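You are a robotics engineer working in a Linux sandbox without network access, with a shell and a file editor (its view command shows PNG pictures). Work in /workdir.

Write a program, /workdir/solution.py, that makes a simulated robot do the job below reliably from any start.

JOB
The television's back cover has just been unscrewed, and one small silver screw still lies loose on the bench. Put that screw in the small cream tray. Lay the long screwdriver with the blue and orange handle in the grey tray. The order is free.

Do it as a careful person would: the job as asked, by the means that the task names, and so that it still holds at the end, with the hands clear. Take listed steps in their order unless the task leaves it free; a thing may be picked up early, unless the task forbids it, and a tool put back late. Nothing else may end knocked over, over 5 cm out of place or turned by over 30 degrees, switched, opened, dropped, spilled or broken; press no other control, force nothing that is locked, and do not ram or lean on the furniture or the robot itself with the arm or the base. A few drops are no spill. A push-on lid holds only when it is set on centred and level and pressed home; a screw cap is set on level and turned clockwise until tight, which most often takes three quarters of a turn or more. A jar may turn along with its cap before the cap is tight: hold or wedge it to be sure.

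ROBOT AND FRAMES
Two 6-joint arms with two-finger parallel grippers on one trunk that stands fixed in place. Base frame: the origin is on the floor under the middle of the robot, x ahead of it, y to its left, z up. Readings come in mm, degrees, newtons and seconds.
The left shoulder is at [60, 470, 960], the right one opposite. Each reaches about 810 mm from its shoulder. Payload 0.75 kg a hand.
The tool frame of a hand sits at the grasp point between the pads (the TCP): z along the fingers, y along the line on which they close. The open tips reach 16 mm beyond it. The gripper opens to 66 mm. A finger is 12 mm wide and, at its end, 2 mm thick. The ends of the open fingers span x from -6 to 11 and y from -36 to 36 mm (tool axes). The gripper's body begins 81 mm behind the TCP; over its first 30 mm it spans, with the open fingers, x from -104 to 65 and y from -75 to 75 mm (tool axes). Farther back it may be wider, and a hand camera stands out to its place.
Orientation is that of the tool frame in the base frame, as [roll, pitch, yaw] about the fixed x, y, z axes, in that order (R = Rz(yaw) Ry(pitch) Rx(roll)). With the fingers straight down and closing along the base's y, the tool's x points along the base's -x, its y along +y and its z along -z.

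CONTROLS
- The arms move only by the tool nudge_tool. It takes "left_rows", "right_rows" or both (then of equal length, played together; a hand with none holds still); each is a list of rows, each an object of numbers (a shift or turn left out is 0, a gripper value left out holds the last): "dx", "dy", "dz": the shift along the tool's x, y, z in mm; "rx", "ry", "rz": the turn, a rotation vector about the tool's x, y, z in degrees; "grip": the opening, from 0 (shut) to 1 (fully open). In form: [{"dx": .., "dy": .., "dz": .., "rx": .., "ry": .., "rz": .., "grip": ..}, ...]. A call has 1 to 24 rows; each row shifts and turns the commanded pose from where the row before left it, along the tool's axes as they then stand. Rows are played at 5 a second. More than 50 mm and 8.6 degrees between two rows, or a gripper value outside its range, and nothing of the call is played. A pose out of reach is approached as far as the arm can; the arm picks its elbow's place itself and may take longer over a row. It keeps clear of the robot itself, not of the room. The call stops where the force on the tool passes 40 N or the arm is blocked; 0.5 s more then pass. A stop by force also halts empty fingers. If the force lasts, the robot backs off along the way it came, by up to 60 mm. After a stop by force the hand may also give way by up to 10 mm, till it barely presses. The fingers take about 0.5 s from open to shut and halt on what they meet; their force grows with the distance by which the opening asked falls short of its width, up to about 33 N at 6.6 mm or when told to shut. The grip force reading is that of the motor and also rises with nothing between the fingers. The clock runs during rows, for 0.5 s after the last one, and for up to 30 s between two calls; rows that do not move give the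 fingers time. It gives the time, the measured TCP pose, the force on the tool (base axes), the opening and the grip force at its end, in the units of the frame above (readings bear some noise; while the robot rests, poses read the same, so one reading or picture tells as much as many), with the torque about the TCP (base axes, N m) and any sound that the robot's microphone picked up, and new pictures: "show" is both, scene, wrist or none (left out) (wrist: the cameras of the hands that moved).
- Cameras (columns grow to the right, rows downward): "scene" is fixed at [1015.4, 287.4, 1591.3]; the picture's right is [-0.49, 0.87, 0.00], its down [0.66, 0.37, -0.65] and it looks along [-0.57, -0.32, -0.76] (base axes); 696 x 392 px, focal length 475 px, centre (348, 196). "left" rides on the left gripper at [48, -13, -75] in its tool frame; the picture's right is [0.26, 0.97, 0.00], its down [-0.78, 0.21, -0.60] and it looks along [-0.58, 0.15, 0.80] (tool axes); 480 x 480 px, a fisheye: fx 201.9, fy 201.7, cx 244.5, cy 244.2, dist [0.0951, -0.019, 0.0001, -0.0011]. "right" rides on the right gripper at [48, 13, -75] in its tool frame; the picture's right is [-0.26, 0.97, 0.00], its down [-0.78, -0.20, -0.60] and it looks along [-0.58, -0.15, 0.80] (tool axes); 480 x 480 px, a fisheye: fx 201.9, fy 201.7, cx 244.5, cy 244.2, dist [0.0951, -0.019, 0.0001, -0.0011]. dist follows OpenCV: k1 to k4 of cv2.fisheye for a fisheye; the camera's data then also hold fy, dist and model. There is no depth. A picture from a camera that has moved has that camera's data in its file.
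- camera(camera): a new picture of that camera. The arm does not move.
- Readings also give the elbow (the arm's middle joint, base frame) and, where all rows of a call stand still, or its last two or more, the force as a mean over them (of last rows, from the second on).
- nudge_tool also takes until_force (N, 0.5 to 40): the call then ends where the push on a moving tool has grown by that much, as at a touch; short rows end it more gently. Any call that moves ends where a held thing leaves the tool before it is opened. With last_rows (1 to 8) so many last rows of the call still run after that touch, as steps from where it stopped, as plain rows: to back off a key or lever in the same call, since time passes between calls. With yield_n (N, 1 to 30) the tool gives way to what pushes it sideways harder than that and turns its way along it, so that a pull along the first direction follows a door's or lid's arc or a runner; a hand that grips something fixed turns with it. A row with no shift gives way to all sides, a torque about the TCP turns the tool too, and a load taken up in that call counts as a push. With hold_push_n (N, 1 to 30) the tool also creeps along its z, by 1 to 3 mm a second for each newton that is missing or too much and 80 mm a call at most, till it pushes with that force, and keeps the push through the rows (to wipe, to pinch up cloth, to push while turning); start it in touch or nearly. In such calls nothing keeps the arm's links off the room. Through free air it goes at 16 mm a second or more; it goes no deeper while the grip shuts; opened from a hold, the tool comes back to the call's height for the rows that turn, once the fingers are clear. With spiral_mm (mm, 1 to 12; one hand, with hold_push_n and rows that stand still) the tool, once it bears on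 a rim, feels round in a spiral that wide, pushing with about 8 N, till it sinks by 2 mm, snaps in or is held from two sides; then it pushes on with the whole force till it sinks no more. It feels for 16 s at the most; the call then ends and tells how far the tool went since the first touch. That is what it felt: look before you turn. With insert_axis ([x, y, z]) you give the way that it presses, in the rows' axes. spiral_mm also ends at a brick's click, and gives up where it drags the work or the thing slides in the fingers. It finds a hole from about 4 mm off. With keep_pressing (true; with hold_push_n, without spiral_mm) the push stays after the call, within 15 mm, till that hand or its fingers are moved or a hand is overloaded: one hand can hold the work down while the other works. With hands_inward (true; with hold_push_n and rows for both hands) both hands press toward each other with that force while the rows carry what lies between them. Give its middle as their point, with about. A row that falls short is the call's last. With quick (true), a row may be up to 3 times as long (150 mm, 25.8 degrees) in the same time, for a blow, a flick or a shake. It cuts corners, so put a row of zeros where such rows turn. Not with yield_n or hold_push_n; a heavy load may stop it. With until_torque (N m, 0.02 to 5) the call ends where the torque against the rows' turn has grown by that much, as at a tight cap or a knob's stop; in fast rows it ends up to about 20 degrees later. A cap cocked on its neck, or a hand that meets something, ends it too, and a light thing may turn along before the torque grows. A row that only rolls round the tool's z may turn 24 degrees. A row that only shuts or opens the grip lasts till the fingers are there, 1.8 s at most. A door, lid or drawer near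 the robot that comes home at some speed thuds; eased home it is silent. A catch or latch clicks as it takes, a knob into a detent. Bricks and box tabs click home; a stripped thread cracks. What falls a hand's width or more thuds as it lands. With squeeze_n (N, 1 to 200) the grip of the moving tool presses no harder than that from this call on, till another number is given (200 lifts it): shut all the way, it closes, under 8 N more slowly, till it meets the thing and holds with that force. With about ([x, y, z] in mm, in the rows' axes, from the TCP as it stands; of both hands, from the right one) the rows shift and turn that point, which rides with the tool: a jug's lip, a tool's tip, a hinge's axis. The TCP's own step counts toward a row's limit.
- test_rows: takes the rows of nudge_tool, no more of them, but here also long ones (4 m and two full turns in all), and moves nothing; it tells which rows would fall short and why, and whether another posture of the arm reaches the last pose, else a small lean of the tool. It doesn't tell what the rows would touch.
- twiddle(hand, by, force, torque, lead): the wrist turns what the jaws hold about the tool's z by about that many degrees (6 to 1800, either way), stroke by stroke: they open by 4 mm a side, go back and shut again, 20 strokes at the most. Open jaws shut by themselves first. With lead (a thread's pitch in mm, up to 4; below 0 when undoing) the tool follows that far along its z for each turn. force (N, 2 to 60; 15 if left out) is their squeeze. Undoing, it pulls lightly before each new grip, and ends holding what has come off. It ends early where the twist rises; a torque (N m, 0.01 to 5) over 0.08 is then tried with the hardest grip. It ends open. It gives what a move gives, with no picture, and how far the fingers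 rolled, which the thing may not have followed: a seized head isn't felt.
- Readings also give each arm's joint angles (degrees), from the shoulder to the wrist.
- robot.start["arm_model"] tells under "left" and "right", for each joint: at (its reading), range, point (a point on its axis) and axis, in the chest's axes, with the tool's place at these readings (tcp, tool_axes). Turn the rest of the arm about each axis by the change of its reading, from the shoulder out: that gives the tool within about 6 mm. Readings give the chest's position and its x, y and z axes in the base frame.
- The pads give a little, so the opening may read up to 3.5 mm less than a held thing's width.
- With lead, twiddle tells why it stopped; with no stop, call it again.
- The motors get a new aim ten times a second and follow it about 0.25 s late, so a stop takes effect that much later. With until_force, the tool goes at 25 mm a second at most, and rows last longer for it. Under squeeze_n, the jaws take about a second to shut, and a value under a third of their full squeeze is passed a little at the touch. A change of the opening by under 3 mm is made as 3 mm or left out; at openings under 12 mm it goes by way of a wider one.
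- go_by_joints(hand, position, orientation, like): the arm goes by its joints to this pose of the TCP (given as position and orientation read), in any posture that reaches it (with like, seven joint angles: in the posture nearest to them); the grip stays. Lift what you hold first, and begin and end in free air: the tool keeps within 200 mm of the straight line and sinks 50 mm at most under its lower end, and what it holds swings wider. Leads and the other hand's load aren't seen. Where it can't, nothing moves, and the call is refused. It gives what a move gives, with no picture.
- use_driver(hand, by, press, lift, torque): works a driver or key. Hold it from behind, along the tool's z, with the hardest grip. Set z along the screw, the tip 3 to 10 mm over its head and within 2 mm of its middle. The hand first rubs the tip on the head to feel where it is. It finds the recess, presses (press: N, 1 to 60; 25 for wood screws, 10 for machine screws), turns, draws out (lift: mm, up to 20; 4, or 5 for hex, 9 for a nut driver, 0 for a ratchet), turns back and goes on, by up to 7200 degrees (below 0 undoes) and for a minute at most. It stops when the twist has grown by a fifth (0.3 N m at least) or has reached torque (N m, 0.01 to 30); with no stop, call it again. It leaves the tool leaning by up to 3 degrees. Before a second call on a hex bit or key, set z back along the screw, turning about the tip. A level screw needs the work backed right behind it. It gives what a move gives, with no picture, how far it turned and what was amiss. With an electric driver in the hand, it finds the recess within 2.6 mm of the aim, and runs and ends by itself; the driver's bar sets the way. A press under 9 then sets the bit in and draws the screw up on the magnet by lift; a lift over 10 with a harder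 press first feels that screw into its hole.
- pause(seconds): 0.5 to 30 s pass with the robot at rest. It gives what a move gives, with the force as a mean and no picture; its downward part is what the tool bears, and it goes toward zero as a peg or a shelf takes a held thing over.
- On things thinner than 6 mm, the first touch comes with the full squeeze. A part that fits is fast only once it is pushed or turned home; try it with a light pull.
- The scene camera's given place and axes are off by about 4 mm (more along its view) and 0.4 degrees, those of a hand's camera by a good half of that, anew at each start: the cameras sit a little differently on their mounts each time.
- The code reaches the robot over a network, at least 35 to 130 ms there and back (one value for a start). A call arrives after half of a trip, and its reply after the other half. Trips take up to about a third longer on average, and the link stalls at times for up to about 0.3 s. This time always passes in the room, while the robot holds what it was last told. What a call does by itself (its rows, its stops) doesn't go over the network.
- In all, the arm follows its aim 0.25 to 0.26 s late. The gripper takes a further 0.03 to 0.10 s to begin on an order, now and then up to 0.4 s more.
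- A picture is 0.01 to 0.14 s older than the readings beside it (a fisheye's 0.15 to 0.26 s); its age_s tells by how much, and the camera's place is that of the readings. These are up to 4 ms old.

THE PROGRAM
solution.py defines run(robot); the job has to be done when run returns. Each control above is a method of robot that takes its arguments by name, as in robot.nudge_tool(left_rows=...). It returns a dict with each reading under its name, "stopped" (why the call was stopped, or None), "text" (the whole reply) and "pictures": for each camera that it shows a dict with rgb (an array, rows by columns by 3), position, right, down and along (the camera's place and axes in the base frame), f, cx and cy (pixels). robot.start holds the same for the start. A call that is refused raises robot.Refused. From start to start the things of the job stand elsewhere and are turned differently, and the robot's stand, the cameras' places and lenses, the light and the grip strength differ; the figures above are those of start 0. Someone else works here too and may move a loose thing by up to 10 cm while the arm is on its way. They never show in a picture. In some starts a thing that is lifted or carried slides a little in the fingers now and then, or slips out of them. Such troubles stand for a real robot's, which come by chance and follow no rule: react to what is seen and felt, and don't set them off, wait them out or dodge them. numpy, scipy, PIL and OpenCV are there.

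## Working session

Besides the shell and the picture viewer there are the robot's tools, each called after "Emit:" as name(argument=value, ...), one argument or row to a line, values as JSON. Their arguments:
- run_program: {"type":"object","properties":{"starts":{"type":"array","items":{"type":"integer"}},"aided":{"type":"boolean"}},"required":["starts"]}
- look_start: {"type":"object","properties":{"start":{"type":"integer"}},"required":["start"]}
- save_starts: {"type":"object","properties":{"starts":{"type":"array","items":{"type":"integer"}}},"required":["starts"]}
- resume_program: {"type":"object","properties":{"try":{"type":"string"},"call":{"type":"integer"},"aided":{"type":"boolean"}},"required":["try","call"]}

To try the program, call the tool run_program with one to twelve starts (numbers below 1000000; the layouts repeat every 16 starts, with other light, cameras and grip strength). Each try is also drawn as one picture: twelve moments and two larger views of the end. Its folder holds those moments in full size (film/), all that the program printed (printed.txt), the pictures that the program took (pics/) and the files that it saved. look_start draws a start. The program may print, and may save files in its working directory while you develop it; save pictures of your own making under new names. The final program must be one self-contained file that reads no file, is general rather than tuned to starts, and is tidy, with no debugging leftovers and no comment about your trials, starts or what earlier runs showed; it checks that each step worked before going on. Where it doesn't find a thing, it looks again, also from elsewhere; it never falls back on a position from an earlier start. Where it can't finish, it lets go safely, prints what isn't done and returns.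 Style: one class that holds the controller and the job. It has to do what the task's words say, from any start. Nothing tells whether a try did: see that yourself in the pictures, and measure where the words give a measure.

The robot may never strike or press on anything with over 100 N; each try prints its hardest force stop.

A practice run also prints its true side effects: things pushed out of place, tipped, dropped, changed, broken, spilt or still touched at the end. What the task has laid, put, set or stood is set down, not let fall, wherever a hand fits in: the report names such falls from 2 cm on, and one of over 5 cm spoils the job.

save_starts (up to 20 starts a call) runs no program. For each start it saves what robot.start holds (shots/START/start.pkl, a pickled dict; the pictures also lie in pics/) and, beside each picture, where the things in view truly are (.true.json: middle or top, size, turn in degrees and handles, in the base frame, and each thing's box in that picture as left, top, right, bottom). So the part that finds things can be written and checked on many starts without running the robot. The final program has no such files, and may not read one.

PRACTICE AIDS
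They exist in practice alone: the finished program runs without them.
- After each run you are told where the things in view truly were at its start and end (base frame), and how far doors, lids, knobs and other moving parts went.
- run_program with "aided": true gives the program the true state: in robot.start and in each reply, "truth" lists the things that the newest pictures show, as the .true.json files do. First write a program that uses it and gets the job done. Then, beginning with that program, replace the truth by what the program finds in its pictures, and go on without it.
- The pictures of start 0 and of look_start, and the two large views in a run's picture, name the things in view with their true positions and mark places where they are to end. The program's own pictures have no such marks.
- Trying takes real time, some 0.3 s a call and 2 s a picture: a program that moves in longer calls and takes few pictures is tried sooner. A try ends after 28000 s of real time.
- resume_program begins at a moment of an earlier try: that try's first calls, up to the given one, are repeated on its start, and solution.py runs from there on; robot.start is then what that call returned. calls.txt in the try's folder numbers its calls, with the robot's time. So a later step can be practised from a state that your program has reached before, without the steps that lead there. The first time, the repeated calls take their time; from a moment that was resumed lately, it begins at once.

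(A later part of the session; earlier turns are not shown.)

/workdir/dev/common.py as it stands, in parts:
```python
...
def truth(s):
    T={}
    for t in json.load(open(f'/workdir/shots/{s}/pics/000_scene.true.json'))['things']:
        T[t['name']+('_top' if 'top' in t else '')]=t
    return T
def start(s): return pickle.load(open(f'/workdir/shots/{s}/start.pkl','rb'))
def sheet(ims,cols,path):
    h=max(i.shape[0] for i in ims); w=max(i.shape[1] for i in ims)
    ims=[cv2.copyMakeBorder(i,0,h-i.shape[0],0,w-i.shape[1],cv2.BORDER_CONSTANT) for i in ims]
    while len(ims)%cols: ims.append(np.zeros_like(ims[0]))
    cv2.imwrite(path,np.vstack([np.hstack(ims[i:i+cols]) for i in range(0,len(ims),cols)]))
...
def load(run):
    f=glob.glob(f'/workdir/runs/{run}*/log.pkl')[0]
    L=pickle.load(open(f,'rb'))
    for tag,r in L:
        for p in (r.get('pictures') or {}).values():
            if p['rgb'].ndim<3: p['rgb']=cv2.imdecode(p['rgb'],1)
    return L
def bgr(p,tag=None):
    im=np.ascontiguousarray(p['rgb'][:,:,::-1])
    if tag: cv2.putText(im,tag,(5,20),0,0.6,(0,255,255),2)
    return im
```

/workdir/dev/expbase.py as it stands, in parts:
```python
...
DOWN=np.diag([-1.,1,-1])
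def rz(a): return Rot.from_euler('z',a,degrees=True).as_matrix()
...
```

Emit:
run_program(
  starts=[1,2,3,4,5,6,7,8,9,10,11,12],
  aided=true,
)

```text
start 1: the program ran to its end; ended at 64 s after 40 calls; force stops 0; side effects: none; picture: runs/005_start1/film.png
truly, at the start (base frame, mm): cover screw middle [407.0, 413.0, 723.0], turned -129.0 degrees; screw tray top [230.0, 354.0, 722.0], turned 55.0 degrees; cross-head screwdriver middle [362.0, -39.0, 733.0], turned 114.0 degrees; scrap tray top [420.0, -380.0, 722.0], turned -90.0 degrees; television back cover middle [641.0, 103.0, 933.0], turned -59.0 degrees; screw tray middle [230.0, 354.0, 729.0], turned 55.0 degrees; blue mains tester middle [465.0, 524.0, 727.0], turned -87.0 degrees; tube television middle [641.0, 103.0, 878.0], turned -59.0 degrees; yellow notebook cover middle [589.0, 568.0, 728.0], turned to -0.0 degrees (shut 0.0, open 180.0); yellow notebook middle [589.0, 567.0, 725.0], turned -80.0 degrees; scrap tray middle [420.0, -380.0, 745.0], turned -90.0 degrees
truly, at the end (base frame, mm): cover screw middle [227.0, 360.0, 726.0], turned -113.0 degrees; screw tray top [230.0, 354.0, 722.0], turned 55.0 degrees; cross-head screwdriver middle [422.0, -381.0, 736.0], turned 119.0 degrees; scrap tray top [420.0, -380.0, 722.0], turned -90.0 degrees; scrap tray middle [420.0, -380.0, 745.0], turned -90.0 degrees; power supply board middle [592.0, -470.0, 727.0], turned -169.0 degrees; multimeter dial middle [481.0, -613.0, 753.0], turned to 0.0 degrees (shut 0.0, open 340.0); dark green circuit board middle [572.0, -521.0, 722.0], turned 147.0 degrees; black multimeter middle [485.0, -608.0, 735.0], turned -142.0 degrees; black test lead middle [439.0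, -619.0, 727.0]; screw tray middle [230.0, 354.0, 729.0], turned 55.0 degrees; red test lead middle [412.0, -653.0, 722.0]; red test probe middle [637.0, -570.0, 735.0], turned -8.0 degrees; radio circuit board middle [609.0, -584.0, 728.0], turned -115.0 degrees; black test probe middle [636.0, -592.0, 734.0], turned -34.0 degrees; red battery middle [635.0, -281.0, 725.0], turned 73.0 degrees
truly, parts that move: yellow notebook cover turns from 0 (shut) to 180 (open) degrees: -0 at the start, -0 to -0 on the way, -0 at the end; blue notebook cover turns from 0 (shut) to 180 (open) degrees: -0 at the start, -0 to -0 on the way, -0 at the end; timer start key slides from 0 (shut) to 2 (open) mm: -0 at the start, -0 to -0 on the way, -0 at the end; timer second key slides from 0 (shut) to 2 (open) mm: -0 at the start, -0 to -0 on the way, -0 at the end; timer minute key slides from 0 (shut) to 2 (open) mm: -0 at the start, -0 to -0 on the way, -0 at the end; multimeter dial turns from 0 (shut) to 340 (open) degrees: 0 at the start, 0 to 0 on the way, 0 at the end
off 76 tilt 2 dz -7.5 w 28.5 20.9

start 2: the program ran to its end; ended at 65 s after 45 calls; force stops 0; side effects: none; picture: runs/005_start2/film.png
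truly, at the start (base frame, mm): cover screw middle [457.0, 463.0, 723.0], turned -129.0 degrees; screw tray top [281.0, 382.0, 722.0], turned 30.0 degrees; cross-head screwdriver middle [412.0, 11.0, 733.0], turned 114.0 degrees; scrap tray top [470.0, -330.0, 722.0], turned -90.0 degrees; screw tray middle [281.0, 382.0, 729.0], turned 30.0 degrees; television back cover middle [691.0, 153.0, 933.0], turned -59.0 degrees; blue mains tester middle [515.0, 574.0, 727.0], turned -87.0 degrees; scrap tray middle [470.0, -330.0, 745.0], turned -90.0 degrees; tube television middle [691.0, 153.0, 878.0], turned -59.0 degrees
truly, at the end (base frame, mm): cover screw middle [284.0, 380.0, 726.0], turned -89.0 degrees; screw tray top [278.0, 377.0, 722.0], turned 29.0 degrees; cross-head screwdriver middle [467.0, -328.0, 736.0], turned 120.0 degrees; scrap tray top [470.0, -330.0, 722.0], turned -90.0 degrees; scrap tray middle [470.0, -330.0, 745.0], turned -90.0 degrees; power supply board middle [642.0, -420.0, 727.0], turned -169.0 degrees; multimeter dial middle [531.0, -563.0, 753.0], turned to 0.0 degrees (shut 0.0, open 340.0); dark green circuit board middle [622.0, -471.0, 722.0], turned 147.0 degrees; black multimeter middle [535.0, -558.0, 735.0], turned -142.0 degrees; black test lead middle [489.0, -569.0, 727.0]; screw tray middle [278.0, 377.0, 729.0], turned 29.0 degrees; red test lead middle [462.0, -603.0, 722.0]; red test probe middle [687.0, -520.0, 735.0], turned -8.0 degrees; radio circuit board middle [659.0, -534.0, 728.0], turned -115.0 degrees; black test probe middle [686.0, -542.0, 734.0], turned -34.0 degrees; red battery middle [685.0, -231.0, 725.0], turned 73.0 degrees
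truly, parts that move: yellow notebook cover turns from 0 (shut) to 180 (open) degrees: -0 at the start, -0 to -0 on the way, -0 at the end; blue notebook cover turns from 0 (shut) to 180 (open) degrees: -0 at the start, -0 to -0 on the way, -0 at the end; timer start key slides from 0 (shut) to 2 (open) mm: -0 at the start, -0 to -0 on the way, -0 at the end; timer second key slides from 0 (shut) to 2 (open) mm: -0 at the start, -0 to -0 on the way, -0 at the end; timer minute key slides from 0 (shut) to 2 (open) mm: -0 at the start, -0 to -0 on the way, -0 at the end; multimeter dial turns from 0 (shut) to 340 (open) degrees: 0 at the start, 0 to 0 on the way, 0 at the end
off 68 tilt 1 dz -7.0 w 26.4 32.4

start 3: the program ran to its end; ended at 72 s after 47 calls; force stops 0; side effects: none; picture: runs/005_start3/film.png
truly, at the start (base frame, mm): cover screw middle [457.0, 463.0, 723.0], turned -129.0 degrees; screw tray top [291.0, 434.0, 722.0], turned 14.0 degrees; cross-head screwdriver middle [412.0, 11.0, 733.0], turned 114.0 degrees; screw tray middle [291.0, 434.0, 729.0], turned 14.0 degrees; television back cover middle [691.0, 153.0, 933.0], turned -59.0 degrees; scrap tray middle [470.0, -330.0, 745.0], turned -90.0 degrees; blue mains tester middle [515.0, 574.0, 727.0], turned -87.0 degrees; tube television middle [691.0, 153.0, 878.0], turned -59.0 degrees
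truly, at the end (base frame, mm): cover screw middle [296.0, 439.0, 726.0], turned -112.0 degrees; screw tray top [291.0, 437.0, 722.0], turned 13.0 degrees; cross-head screwdriver middle [469.0, -322.0, 736.0], turned 116.0 degrees; scrap tray top [469.0, -331.0, 722.0], turned -90.0 degrees; scrap tray middle [469.0, -331.0, 745.0], turned -90.0 degrees; power supply board middle [642.0, -420.0, 727.0], turned -169.0 degrees; black multimeter middle [535.0, -558.0, 735.0], turned -142.0 degrees; dark green circuit board middle [623.0, -471.0, 722.0], turned 147.0 degrees; black test lead middle [489.0, -569.0, 727.0]; screw tray middle [291.0, 437.0, 729.0], turned 13.0 degrees; red test lead middle [462.0, -603.0, 722.0]; red test probe middle [687.0, -520.0, 735.0], turned -8.0 degrees; radio circuit board middle [659.0, -534.0, 728.0], turned -115.0 degrees; black test probe middle [686.0, -542.0, 734.0], turned -34.0 degrees; paper tape roll middle [724.0, -287.0, 726.0], turned -70.0 degrees; red battery middle [685.0, -231.0, 725.0], turned 73.0 degrees
truly, parts that move: yellow notebook cover turns from 0 (shut) to 180 (open) degrees: -0 at the start, -0 to -0 on the way, -0 at the end; blue notebook cover turns from 0 (shut) to 180 (open) degrees: -0 at the start, -0 to -0 on the way, -0 at the end; timer second key slides from 0 (shut) to 2 (open) mm: -0 at the start, -0 to -0 on the way, -0 at the end; timer minute key slides from 0 (shut) to 2 (open) mm: -0 at the start, -0 to -0 on the way, -0 at the end; timer start key slides from 0 (shut) to 2 (open) mm: -0 at the start, -0 to -0 on the way, -0 at the end
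off 92 tilt 1 dz -3.0 w 29.1 25.7

start 4: the program ran to its end; ended at 71 s after 47 calls; force stops 0; side effects: none; picture: runs/005_start4/film.png
truly, at the start (base frame, mm): cover screw middle [457.0, 463.0, 723.0], turned -129.0 degrees; screw tray top [269.0, 436.0, 722.0], turned -133.0 degrees; cross-head screwdriver middle [412.0, 11.0, 733.0], turned 114.0 degrees; scrap tray top [470.0, -330.0, 722.0], turned -90.0 degrees; screw tray middle [269.0, 436.0, 729.0], turned -133.0 degrees; television back cover middle [691.0, 153.0, 933.0], turned -59.0 degrees; tube television middle [691.0, 153.0, 878.0], turned -59.0 degrees; blue mains tester middle [515.0, 574.0, 727.0], turned -87.0 degrees; scrap tray middle [470.0, -330.0, 745.0], turned -90.0 degrees
truly, at the end (base frame, mm): cover screw middle [272.0, 437.0, 726.0], turned -74.0 degrees; screw tray top [269.0, 438.0, 722.0], turned -133.0 degrees; cross-head screwdriver middle [471.0, -325.0, 736.0], turned 114.0 degrees; scrap tray top [470.0, -330.0, 722.0], turned -90.0 degrees; scrap tray middle [470.0, -330.0, 745.0], turned -90.0 degrees; power supply board middle [642.0, -420.0, 727.0], turned -169.0 degrees; dark green circuit board middle [622.0, -471.0, 722.0], turned 147.0 degrees; black multimeter middle [535.0, -558.0, 735.0], turned -142.0 degrees; black test lead middle [489.0, -569.0, 727.0]; screw tray middle [269.0, 438.0, 729.0], turned -133.0 degrees; red test lead middle [462.0, -603.0, 722.0]; red test probe middle [687.0, -520.0, 735.0], turned -8.0 degrees; radio circuit board middle [659.0, -534.0, 728.0], turned -115.0 degrees; red battery middle [685.0, -231.0, 725.0], turned 73.0 degrees; paper tape roll middle [724.0, -287.0, 726.0],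 turned -70.0 degrees; blue mains tester middle [515.0, 574.0, 727.0], turned -87.0 degrees
truly, parts that move: yellow notebook cover turns from 0 (shut) to 180 (open) degrees: -0 at the start, -0 to -0 on the way, -0 at the end; blue notebook cover turns from 0 (shut) to 180 (open) degrees: -0 at the start, -0 to -0 on the way, -0 at the end; timer minute key slides from 0 (shut) to 2 (open) mm: -0 at the start, -0 to -0 on the way, -0 at the end; timer second key slides from 0 (shut) to 2 (open) mm: -0 at the start, -0 to -0 on the way, -0 at the end; timer start key slides from 0 (shut) to 2 (open) mm: -0 at the start, -0 to -0 on the way, -0 at the end
off 76 tilt 2 dz -7.0 w 29.2 32.9

start 5: the program ran to its end; ended at 65 s after 43 calls; force stops 0; side effects: none; picture: runs/005_start5/film.png
truly, at the start (base frame, mm): cover screw middle [457.0, 413.0, 723.0], turned -129.0 degrees; screw tray top [279.0, 428.0, 722.0], turned 92.0 degrees; cross-head screwdriver middle [412.0, -39.0, 733.0], turned 114.0 degrees; scrap tray top [470.0, -380.0, 722.0], turned -90.0 degrees; screw tray middle [279.0, 428.0, 729.0], turned 92.0 degrees; blue mains tester middle [515.0, 524.0, 727.0], turned -87.0 degrees; television back cover middle [691.0, 103.0, 933.0], turned -59.0 degrees; yellow notebook cover middle [639.0, 568.0, 728.0], turned to -0.0 degrees (shut 0.0, open 180.0); yellow notebook middle [639.0, 567.0, 725.0], turned -80.0 degrees; tube television middle [691.0, 103.0, 878.0], turned -59.0 degrees; scrap tray middle [470.0, -380.0, 745.0], turned -90.0 degrees; blue notebook cover middle [606.0, 686.0, 725.0], turned to -0.0 degrees (shut 0.0, open 180.0); blue notebook middle [606.0, 685.0, 722.0], turned -72.0 degrees
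truly, at the end (base frame, mm): cover screw middle [283.0, 425.0, 726.0], turned -69.0 degrees; screw tray top [279.0, 430.0, 722.0], turned 92.0 degrees; cross-head screwdriver middle [470.0, -380.0, 736.0], turned 118.0 degrees; scrap tray top [470.0, -380.0, 722.0], turned -90.0 degrees; scrap tray middle [470.0, -380.0, 745.0], turned -90.0 degrees; power supply board middle [642.0, -470.0, 727.0], turned -169.0 degrees; multimeter dial middle [531.0, -613.0, 753.0], turned to 0.0 degrees (shut 0.0, open 340.0); dark green circuit board middle [622.0, -521.0, 722.0], turned 147.0 degrees; black multimeter middle [535.0, -608.0, 735.0], turned -142.0 degrees; black test lead middle [489.0, -619.0, 727.0]; black lead plug middle [493.0, -643.0, 751.0], turned -142.0 degrees; screw tray middle [279.0, 430.0, 729.0], turned 92.0 degrees; red test lead middle [462.0, -653.0, 722.0]; radio circuit board middle [659.0, -584.0, 728.0], turned -115.0 degrees; red battery middle [685.0, -281.0, 725.0], turned 73.0 degrees; paper tape roll middle [724.0, -337.0, 726.0], turned -70.0 degrees
truly, parts that move: yellow notebook cover turns from 0 (shut) to 180 (open) degrees: -0 at the start, -0 to -0 on the way, -0 at the end; blue notebook cover turns from 0 (shut) to 180 (open) degrees: -0 at the start, -0 to -0 on the way, -0 at the end; timer start key slides from 0 (shut) to 2 (open) mm: -0 at the start, -0 to -0 on the way, -0 at the end; timer second key slides from 0 (shut) to 2 (open) mm: -0 at the start, -0 to -0 on the way, -0 at the end; timer minute key slides from 0 (shut) to 2 (open) mm: -0 at the start, -0 to -0 on the way, -0 at the end; multimeter dial turns from 0 (shut) to 340 (open) degrees: 0 at the start, 0 to 0 on the way, 0 at the end
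off 76 tilt 2 dz -7.1 w 29.7 22.6

start 6: the program ran to its end; ended at 67 s after 45 calls; force stops 0; side effects: none; picture: runs/005_start6/film.png
truly, at the start (base frame, mm): screw tray top [308.0, 492.0, 722.0], turned -91.0 degrees; cross-head screwdriver middle [412.0, -39.0, 733.0], turned 114.0 degrees; scrap tray top [470.0, -380.0, 722.0], turned -90.0 degrees; screw tray middle [308.0, 492.0, 729.0], turned -91.0 degrees; blue mains tester middle [515.0, 524.0, 727.0], turned -87.0 degrees; television back cover middle [691.0, 103.0, 933.0], turned -59.0 degrees; yellow notebook cover middle [639.0, 568.0, 728.0], turned to -0.0 degrees (shut 0.0, open 180.0); yellow notebook middle [639.0, 567.0, 725.0], turned -80.0 degrees; tube television middle [691.0, 103.0, 878.0], turned -59.0 degrees; scrap tray middle [470.0, -380.0, 745.0], turned -90.0 degrees
truly, at the end (base frame, mm): cover screw middle [313.0, 492.0, 726.0], turned 52.0 degrees; screw tray top [308.0, 495.0, 722.0], turned -91.0 degrees; cross-head screwdriver middle [472.0, -385.0, 736.0], turned 118.0 degrees; scrap tray top [470.0, -380.0, 722.0], turned -90.0 degrees; scrap tray middle [470.0, -380.0, 745.0], turned -90.0 degrees; power supply board middle [642.0, -470.0, 727.0], turned -169.0 degrees; multimeter dial middle [531.0, -613.0, 753.0], turned to 0.0 degrees (shut 0.0, open 340.0); dark green circuit board middle [622.0, -521.0, 722.0], turned 147.0 degrees; black multimeter middle [535.0, -608.0, 735.0], turned -142.0 degrees; screw tray middle [308.0, 495.0, 729.0], turned -91.0 degrees; black test lead middle [489.0, -619.0, 727.0]; black lead plug middle [493.0, -643.0, 751.0], turned -142.0 degrees; red lead plug middle [505.0, -658.0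, 750.0], turned -142.0 degrees; red test lead middle [462.0, -653.0, 722.0]; red test probe middle [687.0, -570.0, 735.0], turned -8.0 degrees; radio circuit board middle [659.0, -584.0, 728.0], turned -115.0 degrees
truly, parts that move: yellow notebook cover turns from 0 (shut) to 180 (open) degrees: -0 at the start, -0 to -0 on the way, -0 at the end; blue notebook cover turns from 0 (shut) to 180 (open) degrees: -0 at the start, -0 to -0 on the way, -0 at the end; timer second key slides from 0 (shut) to 2 (open) mm: -0 at the start, -0 to -0 on the way, -0 at the end; timer minute key slides from 0 (shut) to 2 (open) mm: -0 at the start, -0 to -0 on the way, -0 at the end; timer start key slides from 0 (shut) to 2 (open) mm: -0 at the start, -0 to -0 on the way, -0 at the end; multimeter dial turns from 0 (shut) to 340 (open) degrees: 0 at the start, 0 to 0 on the way, 0 at the end
off 68 tilt 9 dz -8.3 w 25.4 22.3

start 7: the program ran to its end; ended at 79 s after 52 calls; force stops 0; side effects: none; picture: runs/005_start7/film.png
truly, at the start (base frame, mm): cover screw middle [357.0, 363.0, 723.0], turned -129.0 degrees; screw tray top [245.0, 444.0, 722.0], turned 171.0 degrees; cross-head screwdriver middle [312.0, -89.0, 733.0], turned 114.0 degrees; scrap tray top [370.0, -430.0, 722.0], turned -90.0 degrees; television back cover middle [591.0, 53.0, 933.0], turned -59.0 degrees; screw tray middle [245.0, 444.0, 729.0], turned 171.0 degrees; blue mains tester middle [415.0, 474.0, 727.0], turned -87.0 degrees; tube television middle [591.0, 53.0, 878.0], turned -59.0 degrees; yellow notebook cover middle [539.0, 518.0, 728.0], turned to -0.0 degrees (shut 0.0, open 180.0); yellow notebook middle [539.0, 517.0, 725.0], turned -80.0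 degrees
truly, at the end (base frame, mm): cover screw middle [248.0, 440.0, 726.0], turned -99.0 degrees; screw tray top [245.0, 443.0, 722.0], turned 171.0 degrees; cross-head screwdriver middle [370.0, -429.0, 736.0], turned 120.0 degrees; scrap tray top [370.0, -430.0, 722.0], turned -90.0 degrees; scrap tray middle [370.0, -430.0, 745.0], turned -90.0 degrees; power supply board middle [542.0, -520.0, 727.0], turned -169.0 degrees; multimeter dial middle [431.0, -663.0, 753.0], turned to 0.0 degrees (shut 0.0, open 340.0); dark green circuit board middle [522.0, -571.0, 722.0], turned 147.0 degrees; black multimeter middle [435.0, -658.0, 735.0], turned -142.0 degrees; screw tray middle [245.0, 443.0, 729.0], turned 171.0 degrees; black test lead middle [389.0, -669.0, 727.0]; blue mains tester middle [415.0, 474.0, 727.0], turned -87.0 degrees; red test lead middle [362.0, -703.0, 722.0]; red test probe middle [587.0, -620.0, 735.0], turned -8.0 degrees; radio circuit board middle [559.0, -634.0, 728.0], turned -115.0 degrees; black test probe middle [586.0, -642.0, 734.0], turned -34.0 degrees
truly, parts that move: yellow notebook cover turns from 0 (shut) to 180 (open) degrees: -0 at the start, -0 to -0 on the way, -0 at the end; blue notebook cover turns from 0 (shut) to 180 (open) degrees: -0 at the start, -0 to -0 on the way, -0 at the end; timer start key slides from 0 (shut) to 2 (open) mm: -0 at the start, -0 to -0 on the way, -0 at the end; timer second key slides from 0 (shut) to 2 (open) mm: -0 at the start, -0 to -0 on the way, -0 at the end; timer minute key slides from 0 (shut) to 2 (open) mm: -0 at the start, -0 to -0 on the way, -0 at the end; multimeter dial turns from 0 (shut) to 340 (open) degrees: 0 at the start, 0 to 0 on the way, 0 at the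 end
greyover stopped in row 5 (right hand): the held thing left the tool; the comma
off 68 tilt 1 dz -7.8 w 26.6 32.6

start 8: the program ran to its end; ended at 70 s after 47 calls; force stops 0; side effects: none; picture: runs/005_start8/film.png
truly, at the start (base frame, mm): cover screw middle [457.0, 413.0, 723.0], turned -129.0 degrees; screw tray top [282.0, 328.0, 722.0], turned 46.0 degrees; cross-head screwdriver middle [412.0, -39.0, 733.0], turned 114.0 degrees; television back cover middle [691.0, 103.0, 933.0], turned -59.0 degrees; screw tray middle [282.0, 328.0, 729.0], turned 46.0 degrees; blue mains tester middle [515.0, 524.0, 727.0], turned -87.0 degrees; tube television middle [691.0, 103.0, 878.0], turned -59.0 degrees; yellow notebook cover middle [639.0, 568.0, 728.0], turned to -0.0 degrees (shut 0.0, open 180.0); yellow notebook middle [639.0, 567.0, 725.0], turned -80.0 degrees; scrap tray middle [470.0, -380.0, 745.0], turned -90.0 degrees
truly, at the end (base frame, mm): cover screw middle [288.0, 320.0, 726.0], turned 49.0 degrees; screw tray top [281.0, 332.0, 722.0], turned 46.0 degrees; cross-head screwdriver middle [469.0, -381.0, 736.0], turned 118.0 degrees; scrap tray top [470.0, -380.0, 722.0], turned -90.0 degrees; scrap tray middle [470.0, -380.0, 745.0], turned -90.0 degrees; power supply board middle [642.0, -470.0, 727.0], turned -169.0 degrees; black multimeter middle [535.0, -608.0, 735.0], turned -142.0 degrees; dark green circuit board middle [622.0, -521.0, 722.0], turned 147.0 degrees; black test lead middle [489.0, -619.0, 727.0]; screw tray middle [281.0, 332.0, 729.0], turned 46.0 degrees; red test lead middle [462.0, -653.0, 722.0]; red test probe middle [687.0, -570.0, 735.0], turned -8.0 degrees; radio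 circuit board middle [659.0, -584.0, 728.0], turned -115.0 degrees; black test probe middle [686.0, -592.0, 734.0], turned -34.0 degrees; paper tape roll middle [724.0, -337.0, 726.0], turned -70.0 degrees; red battery middle [685.0, -281.0, 725.0], turned 73.0 degrees
truly, parts that move: yellow notebook cover turns from 0 (shut) to 180 (open) degrees: -0 at the start, -0 to -0 on the way, -0 at the end; blue notebook cover turns from 0 (shut) to 180 (open) degrees: -0 at the start, -0 to -0 on the way, -0 at the end; timer start key slides from 0 (shut) to 2 (open) mm: -0 at the start, -0 to -0 on the way, -0 at the end; timer second key slides from 0 (shut) to 2 (open) mm: -0 at the start, -0 to -0 on the way, -0 at the end; timer minute key slides from 0 (shut) to 2 (open) mm: -0 at the start, -0 to -0 on the way, -0 at the end; multimeter dial turns from 0 (shut) to 340 (open) degrees: 0 at the start, 0 to 0 on the way, 0 at the end
off 92 tilt 2 dz -8.2 w 29.8 24.8

start 9: the program ran to its end; ended at 68 s after 45 calls; force stops 0; side effects: none; picture: runs/005_start9/film.png
truly, at the start (base frame, mm): cover screw middle [457.0, 363.0, 723.0], turned -129.0 degrees; screw tray top [280.0, 285.0, 722.0], turned 44.0 degrees; cross-head screwdriver middle [412.0, -89.0, 733.0], turned 114.0 degrees; scrap tray top [470.0, -430.0, 722.0], turned -90.0 degrees; screw tray middle [280.0, 285.0, 729.0], turned 44.0 degrees; television back cover middle [691.0, 53.0, 933.0], turned -59.0 degrees; tube television middle [691.0, 53.0, 878.0], turned -59.0 degrees
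truly, at the end (base frame, mm): cover screw middle [285.0, 286.0, 726.0], turned 58.0 degrees; screw tray top [277.0, 294.0, 722.0], turned 44.0 degrees; cross-head screwdriver middle [468.0, -425.0, 736.0], turned 118.0 degrees; scrap tray top [470.0, -430.0, 722.0], turned -90.0 degrees; scrap tray middle [470.0, -430.0, 745.0], turned -90.0 degrees; multimeter dial middle [531.0, -663.0, 753.0], turned to 0.0 degrees (shut 0.0, open 340.0); power supply board middle [642.0, -520.0, 727.0], turned -169.0 degrees; dark green circuit board middle [622.0, -571.0, 722.0], turned 147.0 degrees; black multimeter middle [535.0, -658.0, 735.0], turned -142.0 degrees; black test lead middle [489.0, -669.0, 727.0]; screw tray middle [277.0, 294.0, 729.0], turned 44.0 degrees; red test lead middle [462.0, -703.0, 722.0]; red test probe middle [687.0, -620.0, 735.0], turned -8.0 degrees; radio circuit board middle [659.0, -634.0, 728.0], turned -115.0 degrees; black test probe middle [686.0, -642.0, 734.0], turned -34.0 degrees; paper tape roll middle [724.0, -387.0, 726.0], turned -70.0 degrees
truly, parts that move: yellow notebook cover turns from 0 (shut) to 180 (open) degrees: -0 at the start, -0 to -0 on the way, -0 at the end; blue notebook cover turns from 0 (shut) to 180 (open) degrees: -0 at the start, -0 to -0 on the way, -0 at the end; timer minute key slides from 0 (shut) to 2 (open) mm: -0 at the start, -0 to -0 on the way, -0 at the end; timer second key slides from 0 (shut) to 2 (open) mm: -0 at the start, -0 to -0 on the way, -0 at the end; timer start key slides from 0 (shut) to 2 (open) mm: -0 at the start, -0 to -0 on the way, -0 at the end; multimeter dial turns from 0 (shut) to 340 (open) degrees: 0 at the start, 0 to 0 on the way, 0 at the end
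off 92 tilt 2 dz -6.8 w 29.3 32.2

start 10: the program ran to its end; ended at 63 s after 39 calls; force stops 0; side effects: none; picture: runs/005_start10/film.png
truly, at the start (base frame, mm): cover screw middle [407.0, 463.0, 723.0], turned -129.0 degrees; screw tray top [232.0, 376.0, 722.0], turned -92.0 degrees; cross-head screwdriver middle [362.0, 11.0, 733.0], turned 114.0 degrees; scrap tray top [420.0, -330.0, 722.0], turned -90.0 degrees; screw tray middle [232.0, 376.0, 729.0], turned -92.0 degrees; television back cover middle [641.0, 153.0, 933.0], turned -59.0 degrees; blue mains tester middle [465.0, 574.0, 727.0], turned -87.0 degrees; tube television middle [641.0, 153.0, 878.0], turned -59.0 degrees; yellow notebook cover middle [589.0, 618.0, 728.0], turned to -0.0 degrees (shut 0.0, open 180.0); yellow notebook middle [589.0, 617.0, 725.0], turned -80.0 degrees
truly, at the end (base frame, mm): cover screw middle [227.0, 362.0, 726.0], turned -92.0 degrees; screw tray top [232.0, 376.0, 722.0], turned -92.0 degrees; cross-head screwdriver middle [416.0, -325.0, 736.0], turned 117.0 degrees; scrap tray top [420.0, -330.0, 722.0], turned -90.0 degrees; scrap tray middle [420.0, -330.0, 745.0], turned -90.0 degrees; power supply board middle [592.0, -420.0, 727.0], turned -169.0 degrees; black multimeter middle [485.0, -558.0, 735.0], turned -142.0 degrees; dark green circuit board middle [572.0, -471.0, 722.0], turned 147.0 degrees; black test lead middle [439.0, -569.0, 727.0]; screw tray middle [232.0, 376.0, 729.0], turned -92.0 degrees; red test lead middle [412.0, -603.0, 722.0]; red test probe middle [637.0, -520.0, 735.0], turned -8.0 degrees; radio circuit board middle [609.0, -534.0, 728.0], turned -115.0 degrees; black test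 probe middle [636.0, -542.0, 734.0], turned -34.0 degrees; paper tape roll middle [674.0, -287.0, 726.0], turned -70.0 degrees; red battery middle [635.0, -231.0, 725.0], turned 73.0 degrees
truly, parts that move: yellow notebook cover turns from 0 (shut) to 180 (open) degrees: -0 at the start, -0 to -0 on the way, -0 at the end; blue notebook cover turns from 0 (shut) to 180 (open) degrees: -0 at the start, -0 to -0 on the way, -0 at the end; timer second key slides from 0 (shut) to 2 (open) mm: -0 at the start, -0 to -0 on the way, -0 at the end; timer minute key slides from 0 (shut) to 2 (open) mm: -0 at the start, -0 to -0 on the way, -0 at the end; timer start key slides from 0 (shut) to 2 (open) mm: -0 at the start, -0 to -0 on the way, -0 at the end; multimeter dial turns from 0 (shut) to 340 (open) degrees: 0 at the start, 0 to 0 on the way, 0 at the end
off 92 tilt 1 dz -7.4 w 29.4 33.5

start 11: the program ran to its end; ended at 65 s after 44 calls; force stops 1, the hardest at 40 N; side effects: none; picture: runs/005_start11/film.png
truly, at the start (base frame, mm): cover screw middle [407.0, 413.0, 723.0], turned -129.0 degrees; screw tray top [257.0, 358.0, 722.0], turned -83.0 degrees; cross-head screwdriver middle [362.0, -39.0, 733.0], turned 114.0 degrees; blue mains tester middle [465.0, 524.0, 727.0], turned -87.0 degrees; screw tray middle [257.0, 358.0, 729.0], turned -83.0 degrees; television back cover middle [641.0, 103.0, 933.0], turned -59.0 degrees; yellow notebook cover middle [589.0, 568.0, 728.0], turned to -0.0 degrees (shut 0.0, open 180.0); yellow notebook middle [589.0, 567.0, 725.0], turned -80.0 degrees; tube television middle [641.0, 103.0, 878.0], turned -59.0 degrees; blue notebook cover middle [556.0, 686.0, 725.0],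 turned to -0.0 degrees (shut 0.0, open 180.0); blue notebook middle [556.0, 685.0, 722.0], turned -72.0 degrees; pink kitchen timer middle [712.0, 645.0, 743.0], turned -78.0 degrees; scrap tray middle [420.0, -380.0, 745.0], turned -90.0 degrees
truly, at the end (base frame, mm): cover screw middle [407.0, 411.0, 723.0], turned -128.0 degrees; screw tray top [257.0, 358.0, 722.0], turned -83.0 degrees; cross-head screwdriver middle [418.0, -376.0, 736.0], turned 119.0 degrees; scrap tray top [420.0, -380.0, 722.0], turned -90.0 degrees; scrap tray middle [420.0, -380.0, 745.0], turned -90.0 degrees; power supply board middle [592.0, -470.0, 727.0], turned -169.0 degrees; multimeter dial middle [481.0, -613.0, 753.0], turned to 0.0 degrees (shut 0.0, open 340.0); dark green circuit board middle [573.0, -521.0, 722.0], turned 147.0 degrees; black multimeter middle [485.0, -608.0, 735.0], turned -142.0 degrees; screw tray middle [257.0, 358.0, 729.0], turned -83.0 degrees; black test lead middle [439.0, -619.0, 727.0]; red test lead middle [412.0, -653.0, 722.0]; radio circuit board middle [609.0, -584.0, 728.0], turned -115.0 degrees; red battery middle [635.0, -281.0, 725.0], turned 73.0 degrees; paper tape roll middle [674.0, -337.0, 726.0], turned -70.0 degrees; blue mains tester middle [465.0, 524.0, 727.0], turned -87.0 degrees
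truly, parts that move: yellow notebook cover turns from 0 (shut) to 180 (open) degrees: -0 at the start, -0 to -0 on the way, -0 at the end; blue notebook cover turns from 0 (shut) to 180 (open) degrees: -0 at the start, -0 to -0 on the way, -0 at the end; timer second key slides from 0 (shut) to 2 (open) mm: -0 at the start, -0 to -0 on the way, -0 at the end; timer minute key slides from 0 (shut) to 2 (open) mm: -0 at the start, -0 to -0 on the way, -0 at the end; timer start key slides from 0 (shut) to 2 (open) mm: -0 at the start, -0 to -0 on the way, -0 at the end; multimeter dial turns from 0 (shut) to 340 (open) degrees: 0 at the start, 0 to 0 on the way, 0 at the end
shut stopped in row 1 (left hand): the force on the tool passed its limit a
off 68 tilt 0 dz -5.3 w 27.4 33.0

start 12: the program ran to its end; ended at 79 s after 53 calls; force stops 0; side effects: none; picture: runs/005_start12/film.png
truly, at the start (base frame, mm): cover screw middle [457.0, 463.0, 723.0], turned -129.0 degrees; screw tray top [271.0, 388.0, 722.0], turned 133.0 degrees; cross-head screwdriver middle [412.0, 11.0, 733.0], turned 114.0 degrees; scrap tray top [470.0, -330.0, 722.0], turned -90.0 degrees; television back cover middle [691.0, 153.0, 933.0], turned -59.0 degrees; screw tray middle [271.0, 388.0, 729.0], turned 133.0 degrees; scrap tray middle [470.0, -330.0, 745.0], turned -90.0 degrees; tube television middle [691.0, 153.0, 878.0], turned -59.0 degrees; blue mains tester middle [515.0, 574.0, 727.0], turned -87.0 degrees
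truly, at the end (base frame, mm): cover screw middle [277.0, 392.0, 726.0], turned -82.0 degrees; screw tray top [269.0, 390.0, 722.0], turned 134.0 degrees; cross-head screwdriver middle [463.0, -320.0, 736.0], turned 116.0 degrees; scrap tray top [469.0, -330.0, 722.0], turned -90.0 degrees; scrap tray middle [469.0, -330.0, 745.0], turned -90.0 degrees; power supply board middle [642.0, -420.0, 727.0], turned -169.0 degrees; multimeter dial middle [531.0, -563.0, 753.0], turned to 0.0 degrees (shut 0.0, open 340.0); dark green circuit board middle [622.0, -471.0, 722.0], turned 147.0 degrees; black multimeter middle [535.0, -558.0, 735.0], turned -142.0 degrees; black test lead middle [489.0, -569.0, 727.0]; black lead plug middle [493.0, -593.0, 751.0], turned -142.0 degrees; screw tray middle [269.0, 390.0, 729.0], turned 134.0 degrees; red lead plug middle [505.0, -608.0, 750.0], turned -142.0 degrees; red test lead middle [462.0, -603.0, 722.0]; red test probe middle [687.0, -520.0, 735.0], turned -8.0 degrees; radio circuit board middle [659.0, -534.0, 728.0], turned -115.0 degrees
truly, parts that move: yellow notebook cover turns from 0 (shut) to 180 (open) degrees: -0 at the start, -0 to -0 on the way, -0 at the end; blue notebook cover turns from 0 (shut) to 180 (open) degrees: -0 at the start, -0 to -0 on the way, -0 at the end; timer start key slides from 0 (shut) to 2 (open) mm: -0 at the start, -0 to -0 on the way, -0 at the end; timer second key slides from 0 (shut) to 2 (open) mm: -0 at the start, -0 to -0 on the way, -0 at the end; timer minute key slides from 0 (shut) to 2 (open) mm: -0 at the start, -0 to -0 on the way, -0 at the end; multimeter dial turns from 0 (shut) to 340 (open) degrees: 0 at the start, 0 to 0 on the way, 0 at the end
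drvup stopped in row 9 (right hand): the held thing left the tool; the comma
off 68 tilt 7 dz -4.2 w 28.8 25.2
```

```bash
cd /workdir/runs; grep -H moved 005_*/trace.txt | cut -c1-140; sed -n 7,14p 005_start11/trace.txt | cut -c1-130; for s in 1 2 3 4 5 6 7 8 9 10 12; do echo -n "$s: "; grep -E "^(shut|screwup)" 005_start$s/trace.txt | head -2 | awk '{printf "%s ", $(NF-2)}'; grep -B1 -m1 "^shut" 005_start$s/trace.txt | head -1 | cut -c14-110; done
```

```text
005_start2/trace.txt:open moved screw tray [281.0, 382.0, 729.0] 30.0 [281.0, 375.0, 729.0] 30.0 0
005_start9/trace.txt:open moved screw tray [280.0, 285.0, 729.0] 44.0 [279.0, 291.0, 729.0] 43.0 0
touch t 10.0 at [404.9 413.5 739. ] err [ 3.9 -1.6  6. ] rot [-0.  -0.6  0.1] F [-1.2, 0.5, 6.5] w 25.9 0.0 None
touch t 10.8 at [405.  413.5 736.8] err [ 4.  -1.6  5.8] rot [-0.  -0.6  0.1] F [-2.1, -0.1, 6.3] w 25.9 0.0 None
touch t 11.6 at [405.1 413.6 736.6] err [ 4.1 -1.5  7.6] rot [-0.  -0.6  0.1] F [-1.7, 0.8, 13.2] w 26.3 0.7 None
touch t 12.4 at [405.2 413.7 736.5] err [ 4.2 -1.4  9.5] rot [-0.  -0.6  0.1] F [-5.2, 0.7, 19.3] w 26.3 1.0 None
shut t 13.2 at [405.  412.2 736.6] err [ 4.  -2.9  9.6] rot [-0.1 -0.7  0.1] F [-0.9, 1.6, 0.8] w 12.6 0.1 stopped in row 1 (left 
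screwup t 14.8 at [401.8 412.9 771.2] err [-3.2  0.7 -8.8] rot [ 0.2  1.1 -0. ] F [10.1, -1.0, -11.1] w 12.6 0.0 None
creamover t 17.0 at [277.4 359.6 786.4] err [ 0.4  1.6 -3.6] rot [ 0.3  0.6 -0.1] F [12.9, -4.8, -8.2] w 12.6 0.0 None
 t 19.0 at [261.9 354.3 750.9] err [ 5.3 -2.1  3.3] rot [-0.6 -1.  -0. ] F [5.6, -1.1, 8.2] w 12.6 0.0 None
1: 2.6 2.6 at [406.  413.1 735.5] err [ 4.6 -1.5  7.9] rot [-0.4 -0.6  0.3] F [-5.4, 1.1, 15.6] w 25.6 0.0 N
2: 2.2 2.2 at [455.8 463.3 736.2] err [ 1.9 -1.6  6.8] rot [-0.4 -0.5  0.2] F [-6.4, 0.5, 12.9] w 25.7 0.0 N
3: 2.4 2.4 at [455.4 462.3 736.3] err [ 3.1 -0.6  8. ] rot [-0.3 -0.4  0.2] F [-6.8, 1.8, 16.1] w 26.1 0.8 N
4: 2.3 2.3 at [458.1 462.4 736.2] err [ 3.7 -2.   8.2] rot [-0.4 -0.5  0.3] F [-2.0, 1.5, 13.5] w 25.7 0.1 N
5: 2.5 2.5 at [455.  412.9 736.1] err [ 2.1 -2.1  8.4] rot [-0.2 -0.5  0.1] F [-9.7, 0.7, 14.9] w 25.3 0.0 N
6: 2.5 2.5 at [456.4 413.7 736. ] err [ 1.  -2.1  7.1] rot [-0.2 -0.2  0.3] F [-6.5, 0.1, 13.5] w 25.7 0.0 N
7: 2.2 2.2 at [355.8 363.9 736.4] err [ 2.7 -2.7  7.9] rot [-0.6 -0.3 -0.3] F [-4.9, 2.4, 17.5] w 25.9 0.1 N
8: 2.4 2.4 at [454.7 413.7 736.5] err [ 1.4 -0.4  9.3] rot [-0.5 -0.4  0.2] F [-11.3, 3.5, 15.1] w 25.8 0.0 
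9: 2.3 2.3 at [455.1 363.7 736.1] err [-0.3 -2.8  5.4] rot [-0.5 -0.1  0.3] F [-11.2, 2.4, 14.0] w 25.7 0.0 
10: 2.3 2.3 at [405.4 463.4 736.3] err [ 3.8 -1.9  8. ] rot [-0.4 -0.7 -0.1] F [-5.6, 0.5, 18.2] w 26.3 0.3 N
12: 2.4 2.4 at [455.4 464.2 736.8] err [ 1.2 -1.3  5.7] rot [-0.5 -0.3 -0. ] F [-5.7, 0.1, 12.8] w 25.5 0.0 N
```

```bash
cd /workdir/dev; cat > v_geom.py <<'E'
from types import SimpleNamespace

import cv2
import numpy as np
from scipy import ndimage
from scipy.optimize import least_squares
from scipy.spatial.transform import Rotation

# Lengths are in mm and angles in degrees; points are in the base frame.
BENCH = 720.0
UP = np.array([0.0, 0.0, 1.0])


# ---------------------------------------------------------------- geometry

def turn(vector):
    """The matrix of a rotation vector."""
    return Rotation.from_rotvec(vector, degrees=True).as_matrix()


def heading(angle):
    """The level unit vector at this angle from the base's x."""
    return np.array([np.cos(np.radians(angle)), np.sin(np.radians(angle)), 0.0])


def angle_of(vector):
    return float(np.degrees(np.arctan2(vector[1], vector[0])))


def wrap(angle, period=360.0):
    return (angle + period / 2) % period - period / 2


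def unit(vectors):
    return vectors / np.linalg.norm(vectors, axis=-1, keepdims=True)


def hand_pose(reply, hand):
    """Position and axes of a hand's TCP, as read."""
    axes = Rotation.from_euler("xyz", reply[hand + "_orientation"], degrees=True)
    return np.array(reply[hand + "_position"], float), axes.as_matrix()


# ----------------------------------------------------------------- cameras

def make_view(reply, camera):
    """A picture with its camera's pose and a mask of the pixels that show the room."""
    picture = reply["pictures"][camera]
    rgb = np.ascontiguousarray(picture["rgb"], np.uint8)
    view = SimpleNamespace(
        rgb=rgb, position=np.array(picture["position"], float),
        axes=np.array([picture["right"], picture["down"], picture["along"]], float).T,
        focal=np.array([picture["f"], picture.get("fy", picture["f"])]),
        centre=np.array([picture["cx"], picture["cy"]]),
        dist=picture["dist"] if picture.get("model") == "fisheye" else None,
        clear=np.ones(rgb.shape[:2], np.uint8), tcp=None, tool=None)
    if camera != "scene":
        view.tcp, view.tool = hand_pose(reply, camera)
        mask_gripper(view, reply[camera + "_gripper_width"])
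    return view


def mask_gripper(view, opening):
    """Takes the gripper and the fisheye's dark border out of a view's mask."""
    rows, columns = view.clear.shape
    pixels = np.dstack(np.meshgrid(np.arange(columns), np.arange(rows)))
    radius = np.linalg.norm(pixels - [columns / 2, rows / 2], axis=-1)
    view.clear[radius > min(rows, columns) / 2 - 6] = 0
    view.clear[rays(view, pixels) @ view.tool[:, 2] < 0.2] = 0
    sections = [(5, 4, 18), (29, 29, -33), (29, 29, -62)]  # a finger's half width, thickness, z
    for side in (-1, 1):
        corners = np.array([[x, side * (opening / 2 + y), z] for half, thick, z in sections
                            for x in (-half, half) for y in (-1.5, thick)])
        chords = np.linspace(corners[:, None], corners[None], 12).reshape(-1, 3)
        outline = project(view, chords @ view.tool.T + view.tcp)
        cv2.fillConvexPoly(view.clear, cv2.convexHull(outline.astype(np.int32)), 0)


def tilted(view, vector):
    """The view of a hand that truly stands turned by this rotation vector about its TCP."""
    error = turn(vector)
    return SimpleNamespace(**{**vars(view), "axes": error @ view.axes, "tool": error @ view.tool,
                              "position": view.tcp + error @ (view.position - view.tcp)})


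def bend(view, angle):
    """The fisheye's picture radius, in focal lengths, for an angle off its axis in radians."""
    return angle * np.polyval([*view.dist[::-1], 1.0], angle ** 2)


def project(view, points):
    """Pixels of points."""
    local = (points - view.position) @ view.axes
    if view.dist is None:
        scale = 1 / np.maximum(local[..., 2], 1e-3)
    else:
        radius = np.maximum(np.hypot(local[..., 0], local[..., 1]), 1e-9)
        scale = bend(view, np.minimum(np.arctan2(radius, local[..., 2]), 1.7)) / radius
    return local[..., :2] * scale[..., None] * view.focal + view.centre


def rays(view, pixels):
    """Unit vectors from the camera through pixels."""
    flat = (np.asarray(pixels, float) - view.centre) / view.focal
    if view.dist is None:
        depth = np.ones(flat.shape[:-1])
    else:
        radius = np.maximum(np.linalg.norm(flat, axis=-1), 1e-9)
        angles = np.linspace(0, 1.7, 400)
        depth = radius / np.tan(np.interp(radius, bend(view, angles), angles))
    return unit(np.concatenate([flat, depth[..., None]], axis=-1)) @ view.axes.T


def on_level(view, pixels, height):
    """The points at this height that pixels show."""
    direction = rays(view, pixels)
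    reach = (height - view.position[2]) / np.minimum(direction[..., 2], -1e-3)
    return view.position + direction * reach[..., None]


def sample(image, pixels):
    """An image's values at a 2-D array of pixels; zero outside it."""
    pixels = np.clip(pixels, -9, 9999).astype(np.float32)
    return cv2.remap(image, pixels[..., 0], pixels[..., 1], cv2.INTER_LINEAR)


def level_grid(low, high, step, height):
    """Points on a level plane, with x along the columns and y along the rows."""
    x, y = np.meshgrid(np.arange(low[0], high[0], step), np.arange(low[1], high[1], step))
    return np.dstack([x, y, np.full(x.shape, height)])


def tones(view):
    """Per pixel: log brightness, log of blue over red, and log of green over the two."""
    red, green, blue = np.log(view.rgb.astype(np.float32) + 12).transpose(2, 0, 1)
    return np.dstack([(red + green + blue) / 3, blue - red, green - (red + blue) / 2])


def blur(image, sigma):
    return cv2.GaussianBlur(image, (0, 0), sigma)
E
cat > t3.py <<'E'
from common import load,sheet,bgr
from v_geom import *
ims=[]
for run,tags in [('005_start3',['screw785','creamover','creamafter','drv775']),('005_start9',['Lsurvey1','Lsurvey2','tray900','greyover'])]:
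  L=dict(load(run))
  for t in tags:
    r=L[t]; c=list(r['pictures'])[0]; v=make_view(r,c); im=bgr(r['pictures'][c],t)
    cs,_=cv2.findContours(v.clear,cv2.RETR_LIST,cv2.CHAIN_APPROX_NONE); cv2.drawContours(im,cs,-1,(0,255,0),1); ims.append(cv2.resize(im,None,fx=.8,fy=.8,interpolation=cv2.INTER_AREA))
sheet(ims,4,'../pics/a.png')
E
python3 t3.py
```

```text
(no output)
```

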